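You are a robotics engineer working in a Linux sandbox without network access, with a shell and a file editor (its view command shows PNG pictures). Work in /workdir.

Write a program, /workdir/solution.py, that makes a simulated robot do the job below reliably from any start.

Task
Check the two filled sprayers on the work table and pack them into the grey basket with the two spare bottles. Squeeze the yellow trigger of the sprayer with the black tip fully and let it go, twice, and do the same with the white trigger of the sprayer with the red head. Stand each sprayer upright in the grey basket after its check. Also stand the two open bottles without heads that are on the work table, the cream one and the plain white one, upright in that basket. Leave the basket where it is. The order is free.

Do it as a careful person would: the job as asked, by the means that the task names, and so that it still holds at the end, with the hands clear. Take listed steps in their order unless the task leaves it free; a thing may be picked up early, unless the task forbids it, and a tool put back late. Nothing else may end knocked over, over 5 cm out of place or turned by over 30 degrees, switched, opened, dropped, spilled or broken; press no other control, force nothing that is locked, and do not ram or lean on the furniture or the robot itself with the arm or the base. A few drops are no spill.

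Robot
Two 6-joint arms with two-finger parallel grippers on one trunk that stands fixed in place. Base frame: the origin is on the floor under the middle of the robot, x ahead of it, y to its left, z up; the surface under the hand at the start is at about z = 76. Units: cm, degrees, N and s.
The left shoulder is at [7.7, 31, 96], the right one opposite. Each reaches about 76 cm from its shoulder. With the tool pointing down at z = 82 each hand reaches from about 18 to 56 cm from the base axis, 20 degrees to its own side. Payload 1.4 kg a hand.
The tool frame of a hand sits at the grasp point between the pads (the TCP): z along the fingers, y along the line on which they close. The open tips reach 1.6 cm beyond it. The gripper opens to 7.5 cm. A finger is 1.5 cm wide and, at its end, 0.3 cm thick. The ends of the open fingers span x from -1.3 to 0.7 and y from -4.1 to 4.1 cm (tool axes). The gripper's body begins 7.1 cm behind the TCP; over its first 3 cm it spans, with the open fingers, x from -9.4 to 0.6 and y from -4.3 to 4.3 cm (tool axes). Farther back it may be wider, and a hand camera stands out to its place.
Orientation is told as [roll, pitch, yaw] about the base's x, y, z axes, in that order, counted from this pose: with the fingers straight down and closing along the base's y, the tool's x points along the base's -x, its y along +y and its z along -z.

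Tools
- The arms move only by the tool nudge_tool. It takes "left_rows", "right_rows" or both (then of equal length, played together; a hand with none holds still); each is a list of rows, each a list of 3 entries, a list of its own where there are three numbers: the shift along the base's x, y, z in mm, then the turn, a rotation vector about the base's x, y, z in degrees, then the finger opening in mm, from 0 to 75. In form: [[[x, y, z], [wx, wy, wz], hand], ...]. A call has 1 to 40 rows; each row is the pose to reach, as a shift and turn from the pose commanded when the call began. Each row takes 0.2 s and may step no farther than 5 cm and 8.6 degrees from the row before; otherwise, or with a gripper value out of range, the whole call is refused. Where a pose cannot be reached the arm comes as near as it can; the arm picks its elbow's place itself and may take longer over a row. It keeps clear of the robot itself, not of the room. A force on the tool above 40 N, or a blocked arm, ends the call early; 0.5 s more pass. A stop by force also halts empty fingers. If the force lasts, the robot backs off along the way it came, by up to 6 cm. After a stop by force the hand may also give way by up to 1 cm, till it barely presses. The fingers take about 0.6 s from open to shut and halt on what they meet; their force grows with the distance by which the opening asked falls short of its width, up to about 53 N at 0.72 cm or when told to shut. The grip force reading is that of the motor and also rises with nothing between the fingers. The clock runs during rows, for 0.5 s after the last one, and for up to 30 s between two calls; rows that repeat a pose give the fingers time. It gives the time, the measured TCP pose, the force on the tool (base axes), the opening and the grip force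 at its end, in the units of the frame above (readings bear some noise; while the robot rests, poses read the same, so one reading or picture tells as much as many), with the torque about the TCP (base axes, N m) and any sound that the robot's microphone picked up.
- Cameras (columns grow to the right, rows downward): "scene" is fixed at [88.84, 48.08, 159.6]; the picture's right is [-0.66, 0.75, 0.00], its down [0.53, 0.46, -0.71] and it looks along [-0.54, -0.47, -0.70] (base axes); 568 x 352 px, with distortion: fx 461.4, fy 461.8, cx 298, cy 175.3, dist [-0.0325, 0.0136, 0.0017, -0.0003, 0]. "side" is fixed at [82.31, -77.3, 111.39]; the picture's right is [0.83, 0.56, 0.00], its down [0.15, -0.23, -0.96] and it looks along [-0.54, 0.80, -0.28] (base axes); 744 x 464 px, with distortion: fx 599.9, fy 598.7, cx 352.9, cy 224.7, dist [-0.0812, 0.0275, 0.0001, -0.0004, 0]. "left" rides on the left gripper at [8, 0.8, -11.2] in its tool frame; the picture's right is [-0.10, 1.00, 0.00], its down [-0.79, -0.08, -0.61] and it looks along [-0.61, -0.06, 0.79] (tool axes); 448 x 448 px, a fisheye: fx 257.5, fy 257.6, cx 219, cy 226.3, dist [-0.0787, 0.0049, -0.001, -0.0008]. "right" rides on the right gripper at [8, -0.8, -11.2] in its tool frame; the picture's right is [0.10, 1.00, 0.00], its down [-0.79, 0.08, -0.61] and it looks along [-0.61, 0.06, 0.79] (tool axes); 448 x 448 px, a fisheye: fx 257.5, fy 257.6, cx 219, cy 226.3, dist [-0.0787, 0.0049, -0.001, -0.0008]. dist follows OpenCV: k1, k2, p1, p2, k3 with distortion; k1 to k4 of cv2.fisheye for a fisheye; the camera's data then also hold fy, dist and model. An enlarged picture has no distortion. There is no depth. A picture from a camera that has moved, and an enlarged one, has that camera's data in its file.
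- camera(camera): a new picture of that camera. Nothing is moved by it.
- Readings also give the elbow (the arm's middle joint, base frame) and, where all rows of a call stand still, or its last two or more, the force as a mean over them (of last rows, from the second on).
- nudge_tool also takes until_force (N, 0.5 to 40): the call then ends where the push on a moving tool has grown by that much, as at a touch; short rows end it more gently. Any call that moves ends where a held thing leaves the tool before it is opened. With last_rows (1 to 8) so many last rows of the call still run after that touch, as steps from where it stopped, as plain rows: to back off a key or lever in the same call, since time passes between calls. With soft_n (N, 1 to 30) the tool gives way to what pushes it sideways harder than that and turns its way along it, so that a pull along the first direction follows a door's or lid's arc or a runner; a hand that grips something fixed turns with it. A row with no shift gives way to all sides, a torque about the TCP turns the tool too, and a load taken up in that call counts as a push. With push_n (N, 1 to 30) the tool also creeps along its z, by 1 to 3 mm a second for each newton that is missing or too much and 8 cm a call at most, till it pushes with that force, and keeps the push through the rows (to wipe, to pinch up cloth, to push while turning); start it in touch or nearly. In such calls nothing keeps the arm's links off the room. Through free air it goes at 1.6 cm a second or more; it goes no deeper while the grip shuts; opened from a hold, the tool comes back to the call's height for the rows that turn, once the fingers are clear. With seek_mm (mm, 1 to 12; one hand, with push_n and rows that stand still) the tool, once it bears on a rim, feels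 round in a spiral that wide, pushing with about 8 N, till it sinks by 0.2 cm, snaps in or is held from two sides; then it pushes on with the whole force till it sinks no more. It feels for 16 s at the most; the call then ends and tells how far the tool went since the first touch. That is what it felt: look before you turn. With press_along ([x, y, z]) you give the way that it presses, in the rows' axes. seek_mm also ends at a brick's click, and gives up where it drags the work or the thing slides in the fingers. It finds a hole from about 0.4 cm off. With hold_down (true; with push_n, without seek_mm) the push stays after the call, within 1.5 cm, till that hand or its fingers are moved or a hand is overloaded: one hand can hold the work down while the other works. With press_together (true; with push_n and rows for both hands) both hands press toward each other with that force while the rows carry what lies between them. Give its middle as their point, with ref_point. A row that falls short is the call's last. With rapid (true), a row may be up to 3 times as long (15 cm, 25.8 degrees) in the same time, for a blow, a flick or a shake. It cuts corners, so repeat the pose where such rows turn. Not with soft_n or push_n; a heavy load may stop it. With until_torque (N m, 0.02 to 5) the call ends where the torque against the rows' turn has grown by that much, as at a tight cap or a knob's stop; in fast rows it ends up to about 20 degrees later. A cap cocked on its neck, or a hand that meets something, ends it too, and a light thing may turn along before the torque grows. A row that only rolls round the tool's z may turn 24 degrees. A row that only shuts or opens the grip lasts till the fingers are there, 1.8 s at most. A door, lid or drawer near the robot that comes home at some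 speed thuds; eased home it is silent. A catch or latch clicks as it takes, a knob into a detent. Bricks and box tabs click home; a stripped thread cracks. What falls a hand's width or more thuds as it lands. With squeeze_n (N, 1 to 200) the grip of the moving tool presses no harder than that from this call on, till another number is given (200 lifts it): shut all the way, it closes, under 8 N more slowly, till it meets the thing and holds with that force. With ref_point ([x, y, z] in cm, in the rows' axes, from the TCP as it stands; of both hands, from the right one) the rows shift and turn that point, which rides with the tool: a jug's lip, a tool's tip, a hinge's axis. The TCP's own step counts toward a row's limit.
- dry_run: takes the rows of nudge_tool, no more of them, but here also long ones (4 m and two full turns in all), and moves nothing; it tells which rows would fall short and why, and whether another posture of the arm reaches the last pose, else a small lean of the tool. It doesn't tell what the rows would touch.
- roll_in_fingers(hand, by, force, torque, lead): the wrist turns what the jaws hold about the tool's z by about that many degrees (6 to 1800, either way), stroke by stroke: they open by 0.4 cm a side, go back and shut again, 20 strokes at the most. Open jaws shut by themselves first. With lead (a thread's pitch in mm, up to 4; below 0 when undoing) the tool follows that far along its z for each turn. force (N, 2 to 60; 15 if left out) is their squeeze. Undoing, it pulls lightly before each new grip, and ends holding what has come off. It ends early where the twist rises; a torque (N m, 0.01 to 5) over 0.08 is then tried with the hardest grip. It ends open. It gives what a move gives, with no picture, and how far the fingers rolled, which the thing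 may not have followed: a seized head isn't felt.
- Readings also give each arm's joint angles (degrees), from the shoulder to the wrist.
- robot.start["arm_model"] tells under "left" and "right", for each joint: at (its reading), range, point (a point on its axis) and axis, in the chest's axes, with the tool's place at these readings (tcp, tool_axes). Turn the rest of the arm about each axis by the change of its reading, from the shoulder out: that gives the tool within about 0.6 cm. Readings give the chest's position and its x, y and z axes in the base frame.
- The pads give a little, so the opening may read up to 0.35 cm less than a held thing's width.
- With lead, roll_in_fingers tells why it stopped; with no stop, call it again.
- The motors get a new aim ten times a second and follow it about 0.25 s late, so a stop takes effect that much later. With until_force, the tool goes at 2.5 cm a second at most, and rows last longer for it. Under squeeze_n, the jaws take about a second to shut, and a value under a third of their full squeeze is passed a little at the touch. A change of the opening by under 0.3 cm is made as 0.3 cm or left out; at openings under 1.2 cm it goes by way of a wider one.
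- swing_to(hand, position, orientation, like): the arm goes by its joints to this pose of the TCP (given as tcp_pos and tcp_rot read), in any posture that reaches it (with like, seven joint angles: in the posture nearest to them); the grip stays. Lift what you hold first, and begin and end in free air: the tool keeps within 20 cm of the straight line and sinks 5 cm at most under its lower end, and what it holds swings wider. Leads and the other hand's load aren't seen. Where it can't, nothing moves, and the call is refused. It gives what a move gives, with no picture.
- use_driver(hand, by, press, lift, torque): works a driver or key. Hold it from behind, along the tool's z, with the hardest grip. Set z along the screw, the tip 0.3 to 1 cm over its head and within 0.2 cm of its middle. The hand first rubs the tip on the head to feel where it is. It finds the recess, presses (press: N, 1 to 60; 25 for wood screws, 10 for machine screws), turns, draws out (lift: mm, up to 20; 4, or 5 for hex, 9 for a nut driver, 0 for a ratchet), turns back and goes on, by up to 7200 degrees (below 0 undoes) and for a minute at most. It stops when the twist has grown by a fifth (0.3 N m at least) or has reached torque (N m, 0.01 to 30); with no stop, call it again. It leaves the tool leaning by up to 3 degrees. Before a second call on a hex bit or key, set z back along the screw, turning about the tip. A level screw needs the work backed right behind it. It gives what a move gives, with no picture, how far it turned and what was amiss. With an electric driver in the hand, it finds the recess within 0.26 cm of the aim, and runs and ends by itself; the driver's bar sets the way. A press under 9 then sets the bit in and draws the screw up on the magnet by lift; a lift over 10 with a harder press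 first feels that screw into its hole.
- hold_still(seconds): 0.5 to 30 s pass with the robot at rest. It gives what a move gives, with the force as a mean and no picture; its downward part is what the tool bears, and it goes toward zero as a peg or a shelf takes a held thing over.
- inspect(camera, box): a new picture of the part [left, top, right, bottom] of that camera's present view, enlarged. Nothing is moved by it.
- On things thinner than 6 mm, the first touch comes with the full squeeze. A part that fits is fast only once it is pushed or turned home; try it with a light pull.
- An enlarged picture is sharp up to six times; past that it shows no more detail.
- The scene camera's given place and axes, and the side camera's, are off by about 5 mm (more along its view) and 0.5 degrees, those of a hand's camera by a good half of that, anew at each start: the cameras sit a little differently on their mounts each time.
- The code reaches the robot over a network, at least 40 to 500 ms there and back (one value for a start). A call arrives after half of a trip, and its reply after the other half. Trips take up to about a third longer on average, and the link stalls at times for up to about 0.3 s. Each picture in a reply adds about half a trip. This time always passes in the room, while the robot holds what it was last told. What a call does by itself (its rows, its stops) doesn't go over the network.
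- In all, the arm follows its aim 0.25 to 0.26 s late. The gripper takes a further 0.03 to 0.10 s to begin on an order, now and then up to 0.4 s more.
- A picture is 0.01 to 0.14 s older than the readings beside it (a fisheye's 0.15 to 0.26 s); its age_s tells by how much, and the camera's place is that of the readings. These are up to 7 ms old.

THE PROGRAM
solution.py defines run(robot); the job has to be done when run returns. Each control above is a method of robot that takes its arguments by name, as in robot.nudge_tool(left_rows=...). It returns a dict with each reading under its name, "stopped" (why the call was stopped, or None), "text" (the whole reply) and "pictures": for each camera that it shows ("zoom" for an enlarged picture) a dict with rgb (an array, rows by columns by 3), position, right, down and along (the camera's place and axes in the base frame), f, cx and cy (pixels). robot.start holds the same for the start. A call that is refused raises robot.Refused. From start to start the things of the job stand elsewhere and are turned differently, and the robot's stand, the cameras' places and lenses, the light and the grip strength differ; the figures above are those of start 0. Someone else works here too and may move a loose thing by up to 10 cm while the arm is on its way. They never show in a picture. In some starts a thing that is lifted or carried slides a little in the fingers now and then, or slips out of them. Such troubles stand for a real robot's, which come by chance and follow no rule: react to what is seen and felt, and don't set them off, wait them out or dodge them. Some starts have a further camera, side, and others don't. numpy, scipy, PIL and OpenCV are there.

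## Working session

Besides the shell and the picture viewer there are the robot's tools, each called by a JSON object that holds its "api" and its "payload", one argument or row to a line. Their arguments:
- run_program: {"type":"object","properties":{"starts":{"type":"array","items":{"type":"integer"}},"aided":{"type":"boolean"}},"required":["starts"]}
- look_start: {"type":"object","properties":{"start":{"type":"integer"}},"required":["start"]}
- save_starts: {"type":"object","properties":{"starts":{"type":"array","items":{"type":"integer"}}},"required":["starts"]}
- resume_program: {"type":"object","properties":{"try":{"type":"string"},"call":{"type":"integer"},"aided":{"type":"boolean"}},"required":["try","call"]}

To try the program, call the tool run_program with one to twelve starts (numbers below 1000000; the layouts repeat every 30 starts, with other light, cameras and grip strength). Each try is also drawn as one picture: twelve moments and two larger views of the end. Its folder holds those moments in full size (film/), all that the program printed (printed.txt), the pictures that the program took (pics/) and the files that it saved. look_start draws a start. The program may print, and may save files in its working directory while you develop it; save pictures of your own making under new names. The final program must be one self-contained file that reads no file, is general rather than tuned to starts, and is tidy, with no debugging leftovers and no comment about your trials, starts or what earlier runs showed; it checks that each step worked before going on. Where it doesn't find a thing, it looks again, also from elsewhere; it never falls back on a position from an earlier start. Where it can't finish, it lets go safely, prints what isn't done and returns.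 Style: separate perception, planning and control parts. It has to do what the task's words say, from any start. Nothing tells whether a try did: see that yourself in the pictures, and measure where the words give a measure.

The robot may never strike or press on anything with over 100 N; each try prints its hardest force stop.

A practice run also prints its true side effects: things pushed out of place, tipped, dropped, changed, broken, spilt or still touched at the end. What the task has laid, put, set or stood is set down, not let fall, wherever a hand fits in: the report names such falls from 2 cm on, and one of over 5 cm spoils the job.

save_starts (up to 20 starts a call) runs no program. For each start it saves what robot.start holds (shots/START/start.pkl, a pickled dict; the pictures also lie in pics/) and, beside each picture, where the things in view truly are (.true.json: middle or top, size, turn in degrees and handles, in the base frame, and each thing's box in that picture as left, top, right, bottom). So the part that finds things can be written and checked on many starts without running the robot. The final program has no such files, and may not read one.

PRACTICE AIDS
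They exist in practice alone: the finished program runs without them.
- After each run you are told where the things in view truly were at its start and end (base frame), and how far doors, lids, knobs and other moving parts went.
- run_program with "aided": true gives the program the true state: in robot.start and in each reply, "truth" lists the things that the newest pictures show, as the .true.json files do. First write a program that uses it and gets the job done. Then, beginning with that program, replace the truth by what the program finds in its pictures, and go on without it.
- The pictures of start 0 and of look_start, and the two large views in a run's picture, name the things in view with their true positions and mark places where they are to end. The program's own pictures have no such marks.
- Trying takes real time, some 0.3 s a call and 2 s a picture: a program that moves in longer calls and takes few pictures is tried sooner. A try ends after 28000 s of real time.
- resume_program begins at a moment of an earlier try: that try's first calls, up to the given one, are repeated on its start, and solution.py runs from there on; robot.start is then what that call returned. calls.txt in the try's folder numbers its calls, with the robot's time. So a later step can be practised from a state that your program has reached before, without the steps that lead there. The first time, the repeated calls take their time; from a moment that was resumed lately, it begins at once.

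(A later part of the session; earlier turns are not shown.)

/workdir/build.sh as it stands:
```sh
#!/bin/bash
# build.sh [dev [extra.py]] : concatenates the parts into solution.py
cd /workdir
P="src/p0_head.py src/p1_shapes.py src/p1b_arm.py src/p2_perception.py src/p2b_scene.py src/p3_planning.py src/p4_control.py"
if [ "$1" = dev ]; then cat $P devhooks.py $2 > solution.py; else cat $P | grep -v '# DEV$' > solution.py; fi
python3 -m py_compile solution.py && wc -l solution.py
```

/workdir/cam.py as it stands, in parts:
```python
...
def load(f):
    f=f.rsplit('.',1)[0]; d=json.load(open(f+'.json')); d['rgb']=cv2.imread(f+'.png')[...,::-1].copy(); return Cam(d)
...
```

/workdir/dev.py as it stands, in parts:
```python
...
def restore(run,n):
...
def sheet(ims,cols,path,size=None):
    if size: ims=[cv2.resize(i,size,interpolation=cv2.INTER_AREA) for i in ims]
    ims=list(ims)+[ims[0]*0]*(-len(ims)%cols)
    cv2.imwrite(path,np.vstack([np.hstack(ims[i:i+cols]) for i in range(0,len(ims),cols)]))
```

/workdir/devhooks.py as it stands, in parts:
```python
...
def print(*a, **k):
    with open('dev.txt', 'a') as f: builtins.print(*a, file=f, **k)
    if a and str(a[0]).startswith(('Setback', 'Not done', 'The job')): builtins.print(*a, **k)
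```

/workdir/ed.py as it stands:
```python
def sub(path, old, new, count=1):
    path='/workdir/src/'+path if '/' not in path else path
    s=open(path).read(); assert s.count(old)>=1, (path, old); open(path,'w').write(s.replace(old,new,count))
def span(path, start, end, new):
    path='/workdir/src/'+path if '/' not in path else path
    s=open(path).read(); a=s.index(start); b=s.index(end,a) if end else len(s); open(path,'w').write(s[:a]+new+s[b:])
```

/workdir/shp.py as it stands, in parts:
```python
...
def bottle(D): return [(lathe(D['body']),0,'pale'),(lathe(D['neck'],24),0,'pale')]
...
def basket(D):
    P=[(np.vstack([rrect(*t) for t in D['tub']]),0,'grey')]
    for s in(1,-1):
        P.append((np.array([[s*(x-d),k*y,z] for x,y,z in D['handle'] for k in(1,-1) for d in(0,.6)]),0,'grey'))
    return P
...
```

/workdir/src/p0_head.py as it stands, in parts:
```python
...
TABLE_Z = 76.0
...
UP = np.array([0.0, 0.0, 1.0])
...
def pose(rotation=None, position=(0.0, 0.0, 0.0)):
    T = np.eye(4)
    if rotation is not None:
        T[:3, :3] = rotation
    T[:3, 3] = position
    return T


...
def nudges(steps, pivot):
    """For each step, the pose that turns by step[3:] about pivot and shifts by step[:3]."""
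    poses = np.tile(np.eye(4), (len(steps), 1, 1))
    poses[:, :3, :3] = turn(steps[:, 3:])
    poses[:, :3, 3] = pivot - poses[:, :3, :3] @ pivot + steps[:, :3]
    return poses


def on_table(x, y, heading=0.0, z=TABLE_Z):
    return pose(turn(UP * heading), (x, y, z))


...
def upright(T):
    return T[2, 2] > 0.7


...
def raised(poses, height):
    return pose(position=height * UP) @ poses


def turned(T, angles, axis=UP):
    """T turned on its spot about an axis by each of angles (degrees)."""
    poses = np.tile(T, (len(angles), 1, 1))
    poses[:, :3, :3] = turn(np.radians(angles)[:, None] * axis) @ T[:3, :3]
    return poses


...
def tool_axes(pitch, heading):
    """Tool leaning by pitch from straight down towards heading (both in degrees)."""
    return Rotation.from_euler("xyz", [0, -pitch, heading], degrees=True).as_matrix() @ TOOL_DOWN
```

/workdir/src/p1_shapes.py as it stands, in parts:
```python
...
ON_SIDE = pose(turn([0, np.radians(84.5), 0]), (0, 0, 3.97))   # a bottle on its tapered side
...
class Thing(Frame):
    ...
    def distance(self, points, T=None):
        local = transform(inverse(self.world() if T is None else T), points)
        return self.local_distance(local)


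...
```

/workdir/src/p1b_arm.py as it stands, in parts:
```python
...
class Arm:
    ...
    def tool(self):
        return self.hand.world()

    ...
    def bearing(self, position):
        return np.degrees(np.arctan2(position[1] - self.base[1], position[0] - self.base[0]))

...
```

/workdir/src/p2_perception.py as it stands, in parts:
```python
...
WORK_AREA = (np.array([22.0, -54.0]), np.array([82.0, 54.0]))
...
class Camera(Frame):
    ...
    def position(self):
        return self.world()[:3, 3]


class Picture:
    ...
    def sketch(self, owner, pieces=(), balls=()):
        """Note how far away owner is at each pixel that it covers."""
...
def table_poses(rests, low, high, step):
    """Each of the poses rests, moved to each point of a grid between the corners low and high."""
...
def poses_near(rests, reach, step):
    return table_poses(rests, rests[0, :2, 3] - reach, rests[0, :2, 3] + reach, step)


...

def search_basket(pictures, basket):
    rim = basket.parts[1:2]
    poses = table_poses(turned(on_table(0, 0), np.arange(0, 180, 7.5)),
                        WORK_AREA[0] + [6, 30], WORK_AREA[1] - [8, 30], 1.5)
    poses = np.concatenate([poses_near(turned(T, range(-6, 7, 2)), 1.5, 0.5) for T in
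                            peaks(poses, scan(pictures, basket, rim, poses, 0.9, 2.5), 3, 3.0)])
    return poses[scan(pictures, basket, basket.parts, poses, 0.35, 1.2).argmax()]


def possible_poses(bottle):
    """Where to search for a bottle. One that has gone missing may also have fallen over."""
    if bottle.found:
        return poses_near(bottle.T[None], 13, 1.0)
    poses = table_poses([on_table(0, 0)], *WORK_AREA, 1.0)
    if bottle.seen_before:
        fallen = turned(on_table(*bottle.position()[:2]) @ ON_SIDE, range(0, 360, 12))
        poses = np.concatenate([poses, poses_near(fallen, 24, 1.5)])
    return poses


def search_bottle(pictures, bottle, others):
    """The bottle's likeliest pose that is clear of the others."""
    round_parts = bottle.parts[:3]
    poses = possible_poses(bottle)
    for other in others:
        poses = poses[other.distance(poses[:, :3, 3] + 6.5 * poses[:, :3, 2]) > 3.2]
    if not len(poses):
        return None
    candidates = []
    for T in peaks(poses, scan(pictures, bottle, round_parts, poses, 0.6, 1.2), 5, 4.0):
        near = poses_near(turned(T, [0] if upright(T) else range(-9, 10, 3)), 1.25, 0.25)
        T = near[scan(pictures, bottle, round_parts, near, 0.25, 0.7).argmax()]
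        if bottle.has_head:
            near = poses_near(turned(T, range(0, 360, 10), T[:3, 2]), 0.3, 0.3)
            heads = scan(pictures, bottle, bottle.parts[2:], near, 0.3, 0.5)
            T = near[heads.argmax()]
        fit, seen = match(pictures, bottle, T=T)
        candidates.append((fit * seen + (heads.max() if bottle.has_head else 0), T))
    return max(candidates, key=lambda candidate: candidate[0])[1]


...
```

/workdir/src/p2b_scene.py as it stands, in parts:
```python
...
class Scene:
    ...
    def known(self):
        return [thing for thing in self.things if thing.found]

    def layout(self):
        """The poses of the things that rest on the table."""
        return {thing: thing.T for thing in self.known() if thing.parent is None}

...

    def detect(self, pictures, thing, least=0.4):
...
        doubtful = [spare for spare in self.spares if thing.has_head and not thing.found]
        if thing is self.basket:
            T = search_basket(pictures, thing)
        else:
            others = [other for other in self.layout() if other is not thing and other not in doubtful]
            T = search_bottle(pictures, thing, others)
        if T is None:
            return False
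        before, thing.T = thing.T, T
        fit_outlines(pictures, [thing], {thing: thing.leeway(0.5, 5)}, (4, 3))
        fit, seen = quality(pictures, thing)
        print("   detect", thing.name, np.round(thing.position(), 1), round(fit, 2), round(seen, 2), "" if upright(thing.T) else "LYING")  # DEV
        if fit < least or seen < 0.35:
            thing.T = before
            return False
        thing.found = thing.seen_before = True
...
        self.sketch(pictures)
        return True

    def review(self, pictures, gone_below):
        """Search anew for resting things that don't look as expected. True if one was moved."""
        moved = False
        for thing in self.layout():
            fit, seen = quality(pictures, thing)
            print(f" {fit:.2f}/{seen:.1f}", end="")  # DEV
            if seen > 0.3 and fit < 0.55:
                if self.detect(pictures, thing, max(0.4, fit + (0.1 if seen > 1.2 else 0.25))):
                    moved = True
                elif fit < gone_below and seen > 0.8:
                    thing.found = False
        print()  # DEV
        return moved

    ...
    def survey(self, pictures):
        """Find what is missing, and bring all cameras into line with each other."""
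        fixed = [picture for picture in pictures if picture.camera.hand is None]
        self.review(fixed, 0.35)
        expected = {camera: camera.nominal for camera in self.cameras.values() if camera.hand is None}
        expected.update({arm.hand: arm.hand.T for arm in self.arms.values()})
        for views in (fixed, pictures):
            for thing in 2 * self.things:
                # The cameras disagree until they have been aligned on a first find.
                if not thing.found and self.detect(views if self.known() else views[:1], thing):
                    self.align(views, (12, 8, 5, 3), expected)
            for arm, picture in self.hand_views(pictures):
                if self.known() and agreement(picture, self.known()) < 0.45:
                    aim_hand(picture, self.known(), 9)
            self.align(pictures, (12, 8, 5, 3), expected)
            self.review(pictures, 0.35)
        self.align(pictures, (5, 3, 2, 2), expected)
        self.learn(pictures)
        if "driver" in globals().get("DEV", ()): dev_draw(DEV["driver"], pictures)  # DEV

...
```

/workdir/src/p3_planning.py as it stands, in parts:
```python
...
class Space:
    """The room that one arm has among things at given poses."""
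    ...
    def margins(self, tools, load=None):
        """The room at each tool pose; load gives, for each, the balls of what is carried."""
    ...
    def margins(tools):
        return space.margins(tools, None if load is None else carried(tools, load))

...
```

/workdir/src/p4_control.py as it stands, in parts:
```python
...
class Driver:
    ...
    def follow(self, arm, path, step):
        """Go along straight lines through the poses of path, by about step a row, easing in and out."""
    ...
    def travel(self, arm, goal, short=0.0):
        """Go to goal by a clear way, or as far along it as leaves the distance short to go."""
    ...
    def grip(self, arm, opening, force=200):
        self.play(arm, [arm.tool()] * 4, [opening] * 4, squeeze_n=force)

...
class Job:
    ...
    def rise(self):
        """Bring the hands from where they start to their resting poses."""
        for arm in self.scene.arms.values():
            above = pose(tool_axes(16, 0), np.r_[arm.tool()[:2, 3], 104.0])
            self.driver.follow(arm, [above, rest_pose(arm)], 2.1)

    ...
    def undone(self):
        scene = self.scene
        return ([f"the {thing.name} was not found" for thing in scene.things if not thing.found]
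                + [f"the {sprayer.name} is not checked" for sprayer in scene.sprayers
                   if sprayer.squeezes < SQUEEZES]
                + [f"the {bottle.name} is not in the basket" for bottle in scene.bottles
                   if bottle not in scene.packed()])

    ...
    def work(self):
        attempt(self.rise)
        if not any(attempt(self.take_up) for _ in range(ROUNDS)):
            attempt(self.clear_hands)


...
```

```bash
cd /workdir && grep -n "detect\|^PICK\|^PLACE\|^CHECK" runs/028_start40022/dev.txt | cut -c1-150 | head -60; python3 - <<'E'
import pickle,numpy as np
prev=None
for n in range(2,52):
    d=pickle.load(open(f'runs/028_start40022/look{n:03d}.pkl','rb'))
    cur=[(np.round(t[0][:3,3],1).tolist(),t[1],bool(t[2])) for t in d['state']['things']]
    if prev:
        for k,(a,b) in enumerate(zip(prev,cur)):
            if a[1]==b[1]==None and (np.linalg.norm(np.subtract(a[0],b[0]))>1 or a[2]!=b[2]): print(n,k,a,b)
    prev=cur
E
```

```text
2:   detect grey basket [35.9  1.  76. ] 0.55 1.0 
3:   detect sprayer with the red head [ 32.2 -22.1  76. ] 0.68 1.6 
4:   detect sprayer with the black tip [32.5 31.9 76. ] 0.67 1.66 
5:   detect first open bottle [53.3 40.4 76. ] 0.92 1.63 
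6:   detect second open bottle [ 49.3 -23.8  76. ] 0.72 2.0 
12:PICK first open bottle left 1.9 pitch 155 [ 0.   0.  12.8]
13: 0.52/1.4   detect grey basket [35.8  1.3 76. ] 0.52 1.39 
50:PICK first open bottle left 1.9 pitch 155 [ 0.   0.  12.8]
70: 0.51/1.5   detect grey basket [35.8  1.4 76. ] 0.52 1.52 
76:PLACE [ 3.  -4.8  0.3]
81: 0.47/1.3   detect grey basket [35.8  1.4 76. ] 0.49 1.3 
83: 0.55/1.7 0.53/1.5   detect sprayer with the red head [ 32.4 -22.2  76. ] 0.54 1.46 
88: 0.50/1.5   detect grey basket [35.8  1.5 76. ] 0.51 1.46 
93:PICK second open bottle right 1.9 pitch 165 [ 0.   0.  12.8]
94: 0.51/1.5   detect grey basket [35.8  1.4 76. ] 0.53 1.52 
99: 0.50/1.3   detect grey basket [35.8  1.5 76. ] 0.49 1.29 
110: 0.52/1.1   detect grey basket [35.8  1.5 76. ] 0.52 1.1 
116: 0.48/1.5   detect grey basket [35.8  1.5 76. ] 0.49 1.56 
122:PLACE [-8.9 -4.8  0.3]
127: 0.48/1.6   detect grey basket [35.8  1.5 76. ] 0.48 1.55 
129: 0.54/1.9   detect grey basket [35.7  1.5 76. ] 0.55 1.88 
134: 0.48/1.6   detect grey basket [35.8  1.5 76. ] 0.49 1.57 
135: 0.70/1.0 0.71/1.1 0.55/1.0 0.39/0.8   detect second open bottle [39.7 -8.2 76.3] 0.44 0.79 
140:PICK sprayer with the red head right 1.4 pitch 150 [ 1.5  0.  18.5]
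141: 0.50/1.6   detect grey basket [35.8  1.4 76. ] 0.5 1.61 
142: 0.63/1.5 0.74/1.7 0.57/1.1 0.47/0.9   detect second open bottle [39.7 -8.1 76.3] 0.47 0.96 
144: 0.58/2.4 0.65/2.5 0.73/1.7 0.60/1.7 0.54/1.6   detect second open bottle [39.7 -8.1 76.3] 0.54 1.65 
148: 0.48/1.7   detect grey basket [35.8  1.4 76. ] 0.47 1.67 
149: 0.65/1.5 0.72/1.7 0.58/1.1 0.47/0.9   detect second open bottle [39.7 -8.1 76.3] 0.47 0.96 
151: 0.54/2.5   detect grey basket [35.8  1.5 76. ] 0.55 2.46 
152: 0.70/2.5 0.71/2.2 0.60/1.5 0.50/1.4   detect second open bottle [39.7 -8.1 76.3] 0.5 1.42 
162: 0.47/1.7   detect grey basket [35.8  1.4 76. ] 0.49 1.71 
163: 0.71/1.7 0.57/1.1 0.50/1.0   detect second open bottle [39.7 -8.1 76.3] 0.51 0.97 
165: 0.53/2.3   detect grey basket [35.8  1.5 76. ] 0.54 2.3 
166: 0.65/1.9 0.60/1.4 0.52/1.5   detect second open bottle [39.7 -8.1 76.3] 0.53 1.49 
171: 0.48/1.7   detect grey basket [35.8  1.3 76. ] 0.51 1.76 
172: 0.71/1.7 0.56/1.1 0.48/1.0   detect second open bottle [39.7 -8.1 76.3] 0.48 0.97 
174: 0.54/2.4   detect grey basket [35.8  1.5 76. ] 0.55 2.38 
175: 0.58/2.1 0.58/1.3 0.51/1.3   detect second open bottle [39.7 -8.1 76.3] 0.52 1.26 
183: 0.50/1.6   detect grey basket [35.8  1.5 76. ] 0.51 1.66 
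184: 0.70/1.7 0.56/1.1 0.51/1.0   detect second open bottle [ 35.8 -22.6  76.3] 0.74 1.13 
186: 0.56/2.3 0.62/2.0 0.58/1.3 0.55/1.2   detect second open bottle [ 35.7 -22.4  76.3] 0.8 1.78 
191: 0.50/1.8   detect grey basket [35.8  1.4 76. ] 0.51 1.77 
192: 0.35/1.4   detect sprayer with the red head [ 26.4 -16.9  76. ] 0.13 0.96 
193: 0.71/1.7 0.49/1.4   detect first open bottle [41.1  3.9 76.3] 0.49 1.38 
195: 0.52/2.5   detect grey basket [35.8  1.5 76. ] 0.52 2.46 
196: 0.64/2.2 0.72/2.2 0.52/2.1   detect first open bottle [41.2  3.9 76.3] 0.52 2.1 
200:PICK sprayer with the black tip left 1.5 pitch 170 [ 0.8  0.  18.4]
201: 0.50/1.9   detect grey basket [35.8  1.4 76. ] 0.51 1.88 
202: 0.64/1.5 0.72/1.7 0.49/1.4   detect first open bottle [41.1  3.9 76.3] 0.5 1.38 
204: 0.56/2.1 0.63/1.5 0.80/2.7 0.50/1.4   detect first open bottle [41.1  3.9 76.3] 0.5 1.4 
208: 0.50/1.8   detect grey basket [35.8  1.4 76. ] 0.51 1.84 
209: 0.63/1.5 0.76/1.6 0.52/1.4   detect first open bottle [41.1  3.9 76.3] 0.52 1.4 
211: 0.50/1.8   detect grey basket [35.8  1.4 76. ] 0.51 1.84 
212: 0.64/1.5 0.74/2.6 0.52/1.4   detect first open bottle [41.1  3.9 76.3] 0.52 1.4 
222: 0.50/1.9   detect grey basket [35.8  1.4 76. ] 0.52 1.88 
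223: 0.63/1.5 0.50/1.4   detect first open bottle [41.2  3.9 76.3] 0.5 1.4 
225: 0.50/1.9   detect grey basket [35.8  1.4 76. ] 0.52 1.88 
226: 0.63/1.5 0.50/1.4   detect first open bottle [41.2  3.9 76.3] 0.5 1.4 
231: 0.51/1.9   detect grey basket [35.8  1.4 76. ] 0.51 1.89 
29 4 ([39.7, -8.1, 76.3], None, True) ([35.7, -22.5, 76.3], None, True)
51 3 ([41.2, 4.0, 76.3], None, True) ([37.0, -7.5, 76.3], None, True)
```

```bash
cd /workdir && python3 - <<'E'
from ed import *
span('p2_perception.py','def search_basket(','    poses = np.concatenate([poses_near(turned(T, range(-6','''def possible_poses(thing, reach):
    """Where to search: within reach of a thing that is found, else anywhere.

    A bottle that has gone missing may also have fallen over.
    """
    if isinstance(thing, Basket):
        rests = turned(on_table(*thing.position()[:2]), np.arange(0, 180, 7.5))
        return (poses_near(rests, reach, 1.5) if thing.found else
                table_poses(rests, WORK_AREA[0] + [6, 30], WORK_AREA[1] - [8, 30], 1.5))
    if thing.found:
        return poses_near(thing.T[None], reach, 1.0)
    poses = table_poses([on_table(0, 0)], *WORK_AREA, 1.0)
    if thing.seen_before:
        fallen = turned(on_table(*thing.position()[:2]) @ ON_SIDE, range(0, 360, 12))
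        poses = np.concatenate([poses, poses_near(fallen, 24, 1.5)])
    return poses


def search_basket(pictures, basket, poses):
    """The basket's likeliest pose near one of poses."""
    rim = basket.parts[1:2]
''')
span('p2_perception.py','def possible_poses(bottle):','    for other in others:','''def search_bottle(pictures, bottle, poses, others):
    """The bottle's likeliest pose near one of poses that is clear of the others, or None."""
    round_parts = bottle.parts[:3]
''')
span('p2b_scene.py','    def detect(','        if T is None:','''    def detect(self, pictures, thing, least=0.4, reach=None):
        """Search for thing, and adopt the best pose if it fits at least that well."""
        poses = possible_poses(thing, reach)
        if thing is self.basket:
            T = search_basket(pictures, thing, poses)
        else:
            # A missing sprayer may have been taken for an open bottle.
            doubtful = self.spares if thing.has_head and not thing.found else []
            T = search_bottle(pictures, thing, poses,
                              [other for other in self.known() if other not in [thing] + doubtful])
''')
sub('p2b_scene.py','''        for spare in doubtful:
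            spare.found &= np.linalg.norm(spare.position() - thing.position()) > 6.0
        self.sketch(pictures)
        return True
''','''        self.drop_doubles()
        self.sketch(pictures)
        return True

    def drop_doubles(self):
        """An open bottle that seems to be where a sprayer is has to be searched for again."""
        for spare, sprayer in itertools.product(self.spares, self.sprayers):
            if sprayer.found and np.linalg.norm(spare.position() - sprayer.position()) < 5.0:
                spare.found = False
''')
sub('p2b_scene.py','''                if self.detect(pictures, thing, max(0.4, fit + (0.1 if seen > 1.2 else 0.25))):
''','''                least = max(0.4, fit + (0.1 if seen > 1.2 else 0.25))
                if self.detect(pictures, thing, least, 13 if fit < 0.3 else 3):
''')
sub('p2b_scene.py','''        self.review(fixed, 0.35)
''','''        self.drop_doubles()
        self.review(fixed, 0.35)
''')
E
./build.sh dev e22.py; cat > t13.py <<'E'
from dev import *
import io,contextlib
for d in sorted(glob.glob('runs/028_*')):
    L=open(d+'/dev.txt').read().split('\n')
    ks=[i for i,l in enumerate(L) if l.startswith('   load')]
    for k in ks[:7:3]:
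        n=int(L[k-1].split()[0][4:]); sc,_=restore(d,n)
        arm=[a for a in sc.arms.values() if a.load][0]; b=arm.load; space=Space(sc,arm,sc.layout()); out=[]
        for a in range(0,360,30):
            u=np.array([np.cos(np.radians(a)),np.sin(np.radians(a)),0]); foot=np.r_[b.position()[:2],TABLE_Z]
            pts=np.array([foot+u*k+4.5*UP for k in range(4,27,3)])
            edge=b.position()+3.7*u
            tools=np.array([raised(nudges(np.r_[0,0,0,np.cross(UP,u)*np.radians(k)][None],edge)[0]@arm.tool(),-1.2) for k in (15,30,42)])
            out.append(f'{min(t.distance(pts,T).min() for t,T in space.layout.items()):.0f}/{space.margins(tools).min():.0f}')
        print(d,b.name[-10:],arm.name,foot[:2],*out)
E
python3 t13.py
```

```text
1981 solution.py
runs/028_start40020 pen bottle right [ 50.33 -26.23] 11/-4 4/-2 0/1 1/0 1/-2 7/-12 1/-12 -2/-3 4/-3 9/-3 11/2 13/0
runs/028_start40020 pen bottle left [53.14 31.11] 18/-1 18/2 18/5 17/5 15/-6 11/-18 5/-21 -4/-14 4/-3 0/-1 0/3 9/3
runs/028_start40020 pen bottle left [64.01  5.14] 0/-19 0/-11 0/1 0/4 0/-0 0/-2 0/5 0/5 -1/3 -2/-9 0/-18 0/-22
runs/028_start40021 pen bottle left [66.77 34.24] 26/-22 28/-20 28/-12 26/0 22/3 12/-1 1/-2 8/-1 0/5 10/4 21/-9 25/-18
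runs/028_start40021 e red head left [ 37.13 -21.12] -3/-11 2/-1 -1/0 0/-1 0/1 4/-0 8/3 10/-2 12/-11 11/-20 8/-24 3/-21
runs/028_start40021 e red head left [ 37.01 -21.27] -3/-9 2/2 -1/2 0/1 0/-2 4/1 8/2 10/-0 12/-9 11/-18 9/-21 3/-18
runs/028_start40022 pen bottle left [53.34 40.29] 22/-18 22/-17 21/-12 20/-3 18/3 13/2 4/-2 -1/-3 2/0 5/5 17/-5 21/-13
runs/028_start40022 pen bottle left [53.4  40.44] 22/-18 22/-17 21/-12 20/-3 18/3 13/2 4/-2 -1/-3 2/0 5/5 18/-5 21/-14
runs/028_start40022 pen bottle right [ 49.35 -23.59] 13/-17 11/-16 9/-11 2/-5 1/0 0/-1 -3/-3 5/-2 11/1 13/3 15/-7 14/-14
runs/028_start40023 pen bottle left [54.49 27.39] 12/-7 15/-4 15/4 13/5 11/-2 5/-8 -3/-6 4/-2 1/-4 0/1 1/2 7/-5
runs/028_start40023 e red head left [ 37.54 -26.8 ] -0/-8 1/-0 1/-3 0/-6 11/-5 12/4 12/1 11/-2 9/-12 7/-20 4/-23 -2/-18
runs/028_start40023 e red head left [ 37.43 -22.83] 3/-6 1/2 0/-1 0/-3 10/-7 12/-3 13/1 12/0 10/-7 7/-16 2/-19 -3/-16
```

```bash
cd /workdir && cat > e22.py <<'E'


# practice only: the hand pushes one bottle over right after the first survey
import zlib
class Stop(Exception): pass
def push_over(self):
    rng = np.random.default_rng(zlib.crc32(self.driver.robot.start["pictures"]["scene"]["rgb"].tobytes()))
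    sc, d = self.scene, self.driver
    kind = rng.random() < SHARE
    opts = [(b, a, arm) for b in sc.bottles if b.has_head == kind for a in range(0, 360, 15) for arm in sc.arms.values()]
    for i in rng.permutation(len(opts)):
        b, a, arm = opts[i]
        space = Space(sc, arm, sc.layout(), b)
        u = np.array([np.cos(np.radians(a)), np.sin(np.radians(a)), 0]); foot = b.position()
        pts = np.array([foot + u * k + 4.5 * UP for k in range(4, 27, 3)])
        if min(t.distance(pts, T).min() for t, T in space.layout.items()) < 5 or pts[2, 0] < 34 or pts[2, 1] < -39 or pts[-1, 1] > 49: continue
        R = tool_axes(35, arm.bearing(foot))
        tools = np.array([pose(R, foot + u * k + UP * (17.5 if kind else 13.5)) for k in (-10, -3, 4, 12)])
        if space.margins(tools).min() > 0.5 and Space(sc, arm, sc.layout()).margins(tools[:1])[0] > 0: break
    else:
        raise Stop()
    builtins.print("TIP", b.name, arm.name, a)
    d.travel(arm, tools[0]); d.grip(arm, 0.0)
    try: d.follow(arm, tools[3:], 0.9)
    except Setback as e: builtins.print(e)
    d.follow(arm, [raised(arm.tool(), 8)], 1.5)
_shift = Job.shift
def shift(self, move):
    lying = not upright(move.start)
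    _shift(self, move)
    if lying and STOP: raise Stop()
Job.shift = shift
def no_pack(self, move): raise Stop()
def run(robot):
    job = Job(robot)
    if STOP: Job.pack = Job.check = no_pack
    try:
        job.rise(); job.survey(); push_over(job)
        job.rise = lambda: None
        job.work()
    except Stop: return
    builtins.print(job.undone())
SHARE = 0.7
STOP = True
E
./build.sh dev e22.py
```

```text
1980 solution.py
```

{"api": "run_program", "payload": {
  "starts": [40020,40021,40023,40024,40025,40026],
  "aided": true
}}

```text
start 40020: the program ran to its end; ended at 201 s after 52 calls; force stops 0; side effects: none; picture: runs/029_start40020/film.png
truly, at the start (base frame, cm): black-tipped spray head trigger middle [37.0, 25.4, 92.4], turned to -0.0 degrees (shut 0.0, open 20.0); spray bottle middle [37.0, 22.0, 83.7], turned -90.0 degrees; grey basket top [57.1, -1.6, 76.3], turned 16.0 degrees; red spray head trigger middle [37.0, -35.5, 92.4], turned to -0.0 degrees (shut 0.0, open 20.0); spray bottle middle [37.0, -32.0, 83.7], turned 90.0 degrees; spray bottle middle [50.1, -26.2, 83.7], turned -88.0 degrees; spray bottle middle [53.5, 31.3, 83.7], turned -11.0 degrees; black-tipped spray head middle [37.0, 22.4, 86.8], turned -90.0 degrees; red spray head middle [37.0, -32.4, 86.8], turned 90.0 degrees; black-tipped spray head nozzle middle [37.0, 26.9, 96.3], turned to 90.0 degrees (shut 0.0, open 90.0); red spray head nozzle middle [37.0, -36.9, 96.3], turned to 90.0 degrees (shut 0.0, open 90.0); basket middle [57.1, -1.6, 81.3], turned 16.0 degrees
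truly, at the end (base frame, cm): black-tipped spray head trigger middle [37.7, 34.7, 89.4], turned to -0.0 degrees (shut 0.0, open 20.0); spray bottle middle [37.3, 27.0, 84.3], turned -91.0 degrees; grey basket top [57.1, -1.6, 76.3], turned 16.0 degrees; red spray head trigger middle [37.0, -35.5, 92.4], turned to -0.0 degrees (shut 0.0, open 20.0); spray bottle middle [37.0, -32.0, 83.7], turned 90.0 degrees; spray bottle middle [50.1, -26.2, 83.7], turned -88.0 degrees; spray bottle middle [53.5, 31.3, 83.7], turned -11.0 degrees; red spray head nozzle middle [37.0, -36.9, 96.3], turned to 90.0 degrees (shut 0.0, open 90.0); red spray head middle [37.0, -32.4, 86.8], turned 90.0 degrees; black-tipped spray head middle [37.4, 29.0, 86.6], turned -91.0 degrees; black-tipped spray head nozzle middle [37.9, 38.1, 91.9], turned to 90.0 degrees (shut 0.0, open 90.0)
truly, parts that move: black-tipped spray head trigger turns from 0 (shut) to 20 (open) degrees: -0 at the start, -0 to -0 on the way, -0 at the end; red spray head trigger turns from 0 (shut) to 20 (open) degrees: -0 at the start, -0 to -0 on the way, -0 at the end; black-tipped spray head nozzle turns from 0 (shut) to 90 (open) degrees: 90 at the start, 90 to 90 on the way, 90 at the end; red spray head nozzle turns from 0 (shut) to 90 (open) degrees: 90 at the start, 90 to 90 on the way, 90 at the end
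TIP sprayer with the black tip left 90

start 40021: the program ran to its end; ended at 45 s after 19 calls; force stops 0; side effects: bottle tipped; picture: runs/029_start40021/film.png
truly, at the start (base frame, cm): black-tipped spray head trigger middle [37.0, 35.5, 92.4], turned to -0.0 degrees (shut 0.0, open 20.0); spray bottle middle [37.0, 32.0, 83.7], turned -90.0 degrees; grey basket top [42.0, 0.5, 76.3], turned -168.0 degrees; red spray head trigger middle [37.0, -25.5, 92.4], turned to -0.0 degrees (shut 0.0, open 20.0); spray bottle middle [37.0, -22.0, 83.7], turned 90.0 degrees; spray bottle middle [52.0, -21.0, 83.7], turned -90.0 degrees; spray bottle middle [66.8, 34.4, 83.7], turned 173.0 degrees; red spray head middle [37.0, -22.4, 86.8], turned 90.0 degrees; black-tipped spray head middle [37.0, 32.4, 86.8], turned -90.0 degrees; black-tipped spray head nozzle middle [37.0, 36.9, 96.3], turned to 90.0 degrees (shut 0.0, open 90.0); red spray head nozzle middle [37.0, -26.9, 96.3], turned to 90.0 degrees (shut 0.0, open 90.0); basket middle [42.0, 0.5, 81.3], turned -168.0 degrees
truly, at the end (base frame, cm): black-tipped spray head trigger middle [59.0, 28.2, 78.2], turned to -0.0 degrees (shut 0.0, open 20.0); spray bottle middle [51.3, 32.7, 80.6], turned -142.0 degrees; grey basket top [42.0, 0.5, 76.3], turned -168.0 degrees; red spray head trigger middle [37.0, -25.5, 92.4], turned to -0.0 degrees (shut 0.0, open 20.0); spray bottle middle [37.0, -22.0, 83.7], turned 90.0 degrees; spray bottle middle [52.0, -21.0, 83.7], turned -90.0 degrees; spray bottle middle [66.8, 34.4, 83.7], turned 173.0 degrees; red spray head nozzle middle [37.0, -26.9, 96.3], turned to 90.0 degrees (shut 0.0, open 90.0); red spray head middle [37.0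, -22.4, 86.8], turned 90.0 degrees; black-tipped spray head middle [53.8, 31.0, 80.5], turned -142.0 degrees
truly, parts that move: black-tipped spray head trigger turns from 0 (shut) to 20 (open) degrees: -0 at the start, -0 to -0 on the way, -0 at the end; red spray head trigger turns from 0 (shut) to 20 (open) degrees: -0 at the start, -0 to -0 on the way, -0 at the end; black-tipped spray head nozzle turns from 0 (shut) to 90 (open) degrees: 90 at the start, 90 to 90 on the way, 90 at the end; red spray head nozzle turns from 0 (shut) to 90 (open) degrees: 90 at the start, 90 to 90 on the way, 90 at the end
TIP sprayer with the black tip left 330

start 40023: the program ran to its end; ended at 43 s after 19 calls; force stops 0; side effects: none; picture: runs/029_start40023/film.png
truly, at the start (base frame, cm): black-tipped spray head trigger middle [37.0, 30.4, 92.4], turned to -0.0 degrees (shut 0.0, open 20.0); spray bottle middle [37.0, 27.0, 83.7], turned -90.0 degrees; grey basket top [55.0, -1.3, 76.3], turned -150.0 degrees; red spray head trigger middle [37.0, -30.5, 92.4], turned to -0.0 degrees (shut 0.0, open 20.0); spray bottle middle [37.0, -27.0, 83.7], turned 90.0 degrees; spray bottle middle [48.8, -30.5, 83.7], turned 4.0 degrees; spray bottle middle [54.2, 27.6, 83.7], turned -92.0 degrees; black-tipped spray head middle [37.0, 27.3, 86.8], turned -90.0 degrees; black-tipped spray head nozzle middle [37.0, 31.8, 96.3], turned to 90.0 degrees (shut 0.0, open 90.0); red spray head middle [37.0, -27.4, 86.8], turned 90.0 degrees; red spray head nozzle middle [37.0, -31.9, 96.3], turned to 90.0 degrees (shut 0.0, open 90.0); basket middle [55.0, -1.3, 81.3], turned -150.0 degrees
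truly, at the end (base frame, cm): black-tipped spray head trigger middle [37.0, 30.4, 92.4], turned to -0.0 degrees (shut 0.0, open 20.0); spray bottle middle [37.0, 27.0, 83.7], turned -90.0 degrees; grey basket top [55.0, -1.3, 76.3], turned -150.0 degrees; red spray head trigger middle [37.2, -29.8, 92.4], turned to -0.0 degrees (shut 0.0, open 20.0); spray bottle middle [36.3, -26.5, 83.7], turned 104.0 degrees; spray bottle middle [48.8, -30.5, 83.7], turned 4.0 degrees; spray bottle middle [54.2, 27.6, 83.7], turned -92.0 degrees; black-tipped spray head nozzle middle [37.0, 31.8, 96.3], turned to 90.0 degrees (shut 0.0, open 90.0); red spray head nozzle middle [37.5, -31.2, 96.3], turned to 90.0 degrees (shut 0.0, open 90.0); black-tipped spray head middle [37.0, 27.3, 86.8], turned -90.0 degrees; red spray head middle [36.4, -26.9, 86.8], turned 104.0 degrees
truly, parts that move: black-tipped spray head trigger turns from 0 (shut) to 20 (open) degrees: -0 at the start, -0 to -0 on the way, -0 at the end; red spray head trigger turns from 0 (shut) to 20 (open) degrees: -0 at the start, -0 to -0 on the way, -0 at the end; black-tipped spray head nozzle turns from 0 (shut) to 90 (open) degrees: 90 at the start, 90 to 90 on the way, 90 at the end; red spray head nozzle turns from 0 (shut) to 90 (open) degrees: 90 at the start, 90 to 90 on the way, 90 at the end
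TIP sprayer with the red head right 270

start 40024: the program ran to its end; ended at 204 s after 52 calls; force stops 0; side effects: bottle tipped; picture: runs/029_start40024/film.png
truly, at the start (base frame, cm): black-tipped spray head trigger middle [32.0, 30.4, 92.4], turned to -0.0 degrees (shut 0.0, open 20.0); spray bottle middle [32.0, 27.0, 83.7], turned -90.0 degrees; grey basket top [45.9, -1.1, 76.3], turned -19.0 degrees; red spray head trigger middle [32.0, -30.5, 92.4], turned to -0.0 degrees (shut 0.0, open 20.0); spray bottle middle [32.0, -27.0, 83.7], turned 90.0 degrees; spray bottle middle [44.6, -29.4, 83.7], turned -95.0 degrees; spray bottle middle [59.3, 26.9, 83.7], turned -160.0 degrees; black-tipped spray head middle [32.0, 27.4, 86.8], turned -90.0 degrees; red spray head middle [32.0, -27.4, 86.8], turned 90.0 degrees; black-tipped spray head nozzle middle [32.0, 31.9, 96.3], turned to 90.0 degrees (shut 0.0, open 90.0); red spray head nozzle middle [32.0, -31.9, 96.3], turned to 90.0 degrees (shut 0.0, open 90.0); basket middle [45.9, -1.1, 81.3], turned -19.0 degrees
truly, at the end (base frame, cm): black-tipped spray head trigger middle [40.9, 45.1, 80.3], turned to -0.0 degrees (shut 0.0, open 20.0); spray bottle middle [39.9, 35.9, 80.6], turned -29.0 degrees; grey basket top [45.9, -1.1, 76.3], turned -19.0 degrees; red spray head trigger middle [32.0, -30.5, 92.4], turned to -0.0 degrees (shut 0.0, open 20.0); spray bottle middle [32.0, -27.0, 83.7], turned 90.0 degrees; spray bottle middle [44.6, -29.4, 83.7], turned -95.0 degrees; spray bottle middle [59.3, 26.9, 83.7], turned -160.0 degrees; red spray head nozzle middle [32.0, -31.9, 96.3], turned to 90.0 degrees (shut 0.0, open 90.0); red spray head middle [32.0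, -27.4, 86.8], turned 90.0 degrees; black-tipped spray head middle [41.0, 38.7, 80.8], turned -28.0 degrees; black-tipped spray head nozzle middle [41.5, 49.2, 80.2], turned to 90.0 degrees (shut 0.0, open 90.0)
truly, parts that move: black-tipped spray head trigger turns from 0 (shut) to 20 (open) degrees: -0 at the start, -0 to -0 on the way, -0 at the end; red spray head trigger turns from 0 (shut) to 20 (open) degrees: -0 at the start, -0 to -0 on the way, -0 at the end; black-tipped spray head nozzle turns from 0 (shut) to 90 (open) degrees: 90 at the start, 90 to 90 on the way, 90 at the end; red spray head nozzle turns from 0 (shut) to 90 (open) degrees: 90 at the start, 90 to 90 on the way, 90 at the end
TIP sprayer with the black tip left 60

start 40025: the program ran to its end; ended at 195 s after 52 calls; force stops 0; side effects: bottle tipped; picture: runs/029_start40025/film.png
truly, at the start (base frame, cm): black-tipped spray head trigger middle [32.0, 25.4, 92.4], turned to -0.0 degrees (shut 0.0, open 20.0); spray bottle middle [32.0, 22.0, 83.7], turned -90.0 degrees; grey basket top [44.2, -4.3, 76.3], turned -80.0 degrees; red spray head trigger middle [32.0, -35.5, 92.4], turned to -0.0 degrees (shut 0.0, open 20.0); spray bottle middle [32.0, -32.0, 83.7], turned 90.0 degrees; spray bottle middle [45.2, -29.9, 83.7], turned 89.0 degrees; spray bottle middle [50.4, 33.7, 83.7], turned -91.0 degrees; red spray head middle [32.0, -32.4, 86.8], turned 90.0 degrees; black-tipped spray head middle [32.0, 22.4, 86.8], turned -90.0 degrees; black-tipped spray head nozzle middle [32.0, 26.9, 96.3], turned to 90.0 degrees (shut 0.0, open 90.0); red spray head nozzle middle [32.0, -36.9, 96.3], turned to 90.0 degrees (shut 0.0, open 90.0);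 basket middle [44.2, -4.3, 81.3], turned -80.0 degrees
truly, at the end (base frame, cm): black-tipped spray head trigger middle [35.7, 43.0, 78.7], turned to -0.0 degrees (shut 0.0, open 20.0); spray bottle middle [36.2, 33.9, 80.6], turned -17.0 degrees; grey basket top [44.2, -4.3, 76.3], turned -80.0 degrees; red spray head trigger middle [32.0, -35.5, 92.4], turned to -0.0 degrees (shut 0.0, open 20.0); spray bottle middle [32.0, -32.0, 83.7], turned 90.0 degrees; spray bottle middle [45.2, -29.9, 83.7], turned 89.0 degrees; spray bottle middle [50.4, 33.7, 83.7], turned -91.0 degrees; red spray head nozzle middle [32.0, -36.9, 96.3], turned to 90.0 degrees (shut 0.0, open 90.0); red spray head middle [32.0, -32.4, 86.8], turned 90.0 degrees; black-tipped spray head middle [36.5, 36.9, 80.6], turned -17.0 degrees; black-tipped spray head nozzle middle [35.5, 47.1, 78.0], turned to 90.0 degrees (shut 0.0, open 90.0); basket middle [44.2, -4.3, 81.3], turned -80.0 degrees
truly, parts that move: black-tipped spray head trigger turns from 0 (shut) to 20 (open) degrees: -0 at the start, -0 to -0 on the way, -0 at the end; red spray head trigger turns from 0 (shut) to 20 (open) degrees: -0 at the start, -0 to -0 on the way, -0 at the end; black-tipped spray head nozzle turns from 0 (shut) to 90 (open) degrees: 90 at the start, 90 to 90 on the way, 90 at the end; red spray head nozzle turns from 0 (shut) to 90 (open) degrees: 90 at the start, 90 to 90 on the way, 90 at the end; seedling turns from -85 (shut) to 85 (open) degrees: 0 at the start, 0 to 0 on the way, 0 at the end
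TIP sprayer with the black tip left 75

start 40026: the program ran to its end; ended at 201 s after 52 calls; force stops 0; side effects: bottle tipped; picture: runs/029_start40026/film.png
truly, at the start (base frame, cm): black-tipped spray head trigger middle [32.0, 30.4, 92.4], turned to -0.0 degrees (shut 0.0, open 20.0); spray bottle middle [32.0, 27.0, 83.7], turned -90.0 degrees; grey basket top [50.6, 2.9, 76.3], turned 1.0 degrees; red spray head trigger middle [32.0, -30.5, 92.4], turned to -0.0 degrees (shut 0.0, open 20.0); spray bottle middle [32.0, -27.0, 83.7], turned 90.0 degrees; spray bottle middle [55.1, -30.9, 83.7], turned 92.0 degrees; spray bottle middle [55.2, 32.4, 83.7], turned 91.0 degrees; red spray head middle [32.0, -27.4, 86.8], turned 90.0 degrees; black-tipped spray head middle [32.0, 27.4, 86.8], turned -90.0 degrees; red spray head nozzle middle [32.0, -31.9, 96.3], turned to 90.0 degrees (shut 0.0, open 90.0); black-tipped spray head nozzle middle [32.0, 31.9, 96.3], turned to 90.0 degrees (shut 0.0, open 90.0); basket middle [50.6, 2.9, 81.3], turned 1.0 degrees
truly, at the end (base frame, cm): black-tipped spray head trigger middle [44.7, 42.7, 78.1], turned to -0.0 degrees (shut 0.0, open 20.0); spray bottle middle [38.8, 35.9, 80.6], turned -62.0 degrees; grey basket top [50.6, 2.9, 76.3], turned 1.0 degrees; red spray head trigger middle [32.0, -30.5, 92.4], turned to -0.0 degrees (shut 0.0, open 20.0); spray bottle middle [32.0, -27.0, 83.7], turned 90.0 degrees; spray bottle middle [55.1, -30.9, 83.7], turned 92.0 degrees; spray bottle middle [55.2, 32.4, 83.7], turned 91.0 degrees; red spray head nozzle middle [32.0, -31.9, 96.3], turned to 90.0 degrees (shut 0.0, open 90.0); red spray head middle [32.0, -27.4, 86.8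], turned 90.0 degrees; black-tipped spray head middle [41.0, 38.0, 80.5], turned -62.0 degrees
truly, parts that move: black-tipped spray head trigger turns from 0 (shut) to 20 (open) degrees: -0 at the start, -0 to -0 on the way, -0 at the end; red spray head trigger turns from 0 (shut) to 20 (open) degrees: -0 at the start, -0 to -0 on the way, -0 at the end; red spray head nozzle turns from 0 (shut) to 90 (open) degrees: 90 at the start, 90 to 90 on the way, 90 at the end; black-tipped spray head nozzle turns from 0 (shut) to 90 (open) degrees: 90 at the start, 90 to 90 on the way, 90 at the end
TIP sprayer with the black tip left 45
```

```bash
cd /workdir && for s in 40020 40021 40024 40025 40026; do echo == $s; grep "detect\|RAISE\|LOOK" runs/029_start$s/dev.txt | sed -n 6,11p | cut -c1-140; python3 -c "
import pickle
d=pickle.load(open('runs/029_start$s/look002.pkl','rb')); print([(t['centre'],t['tilt']) for t in d['truth'] if t['name']=='spray bottle' and t['tilt']])"; done; python3 -c "
from dev import *
sheet([cv2.imread(f'runs/029_start{s}/look002.jpg') for s in (40020,40024,40026)],1,'v/a.jpg',(2200,422))"
```

```text
== 40020
 0.73/1.8 0.72/2.0 -0.11/1.8   detect sprayer with the black tip [37.9 31.4 76. ] 0.18 1.9 
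   detect sprayer with the black tip [54.9 26.5 80. ] 0.37 0.94 LYING
   detect sprayer with the black tip [54.9 26.5 80. ] 0.37 0.94 LYING
   detect sprayer with the black tip [53.3 31.  76. ] -0.18 3.27 
   detect sprayer with the black tip [53.3 31.  76. ] -0.18 3.27 
LOOK elsewhere left
[([37.3, 27.0, 84.3], 35)]
== 40021
 0.62/1.9 0.73/1.7 -0.34/2.0   detect sprayer with the black tip [24.8 34.8 76. ] -0.09 2.0 
   detect sprayer with the black tip [45.5 37.3 80. ] 0.82 1.84 LYING
 0.67/3.7 0.71/3.0 0.51/3.7   detect sprayer with the black tip [45.4 37.3 80. ] 0.49 3.72 LYING
 0.67/3.7 0.71/3.0 0.51/3.7   detect sprayer with the black tip [45.4 37.3 80. ] 0.49 3.72 LYING
RAISE sprayer with the black tip left -2.9 [49. 35.]
[([51.3, 32.7, 80.6], 85)]
== 40024
 0.66/1.9 0.78/1.7 -0.22/1.8   detect sprayer with the black tip [38.7 32.3 76. ] -0.16 1.93 
   detect sprayer with the black tip [36.4 29.1 80. ] 0.22 1.65 LYING
   detect sprayer with the black tip [36.4 29.1 80. ] 0.22 1.65 LYING
   detect sprayer with the black tip [36.5 29.2 80. ] 0.26 3.22 LYING
   detect sprayer with the black tip [36.5 29.2 80. ] 0.26 3.22 LYING
LOOK elsewhere left
[([39.9, 35.9, 80.6], 85)]
== 40025
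 0.78/1.6 0.77/1.9 -0.25/1.0   detect sprayer with the black tip [23.8  8.9 76. ] 0.01 0.87 
   detect sprayer with the black tip [34.8 25.8 80. ] -0.09 1.0 LYING
   detect sprayer with the black tip [34.8 25.8 80. ] -0.09 1.0 LYING
   detect sprayer with the black tip [34.9 25.8 80. ] 0.29 2.32 LYING
   detect sprayer with the black tip [34.9 25.8 80. ] 0.29 2.32 LYING
LOOK elsewhere left
[([36.2, 33.9, 80.6], 85)]
== 40026
 0.71/1.4 0.78/1.9 -0.18/2.0   detect sprayer with the black tip [36.1 33.  76. ] 0.01 2.0 
   detect sprayer with the black tip [33.1 30.3 80. ] 0.29 1.82 LYING
   detect sprayer with the black tip [33.1 30.3 80. ] 0.29 1.82 LYING
   detect sprayer with the black tip [33.  30.3 80. ] 0.19 3.61 LYING
   detect sprayer with the black tip [33.  30.3 80. ] 0.19 3.61 LYING
LOOK elsewhere left
[([38.8, 35.9, 80.6], 85)]
```

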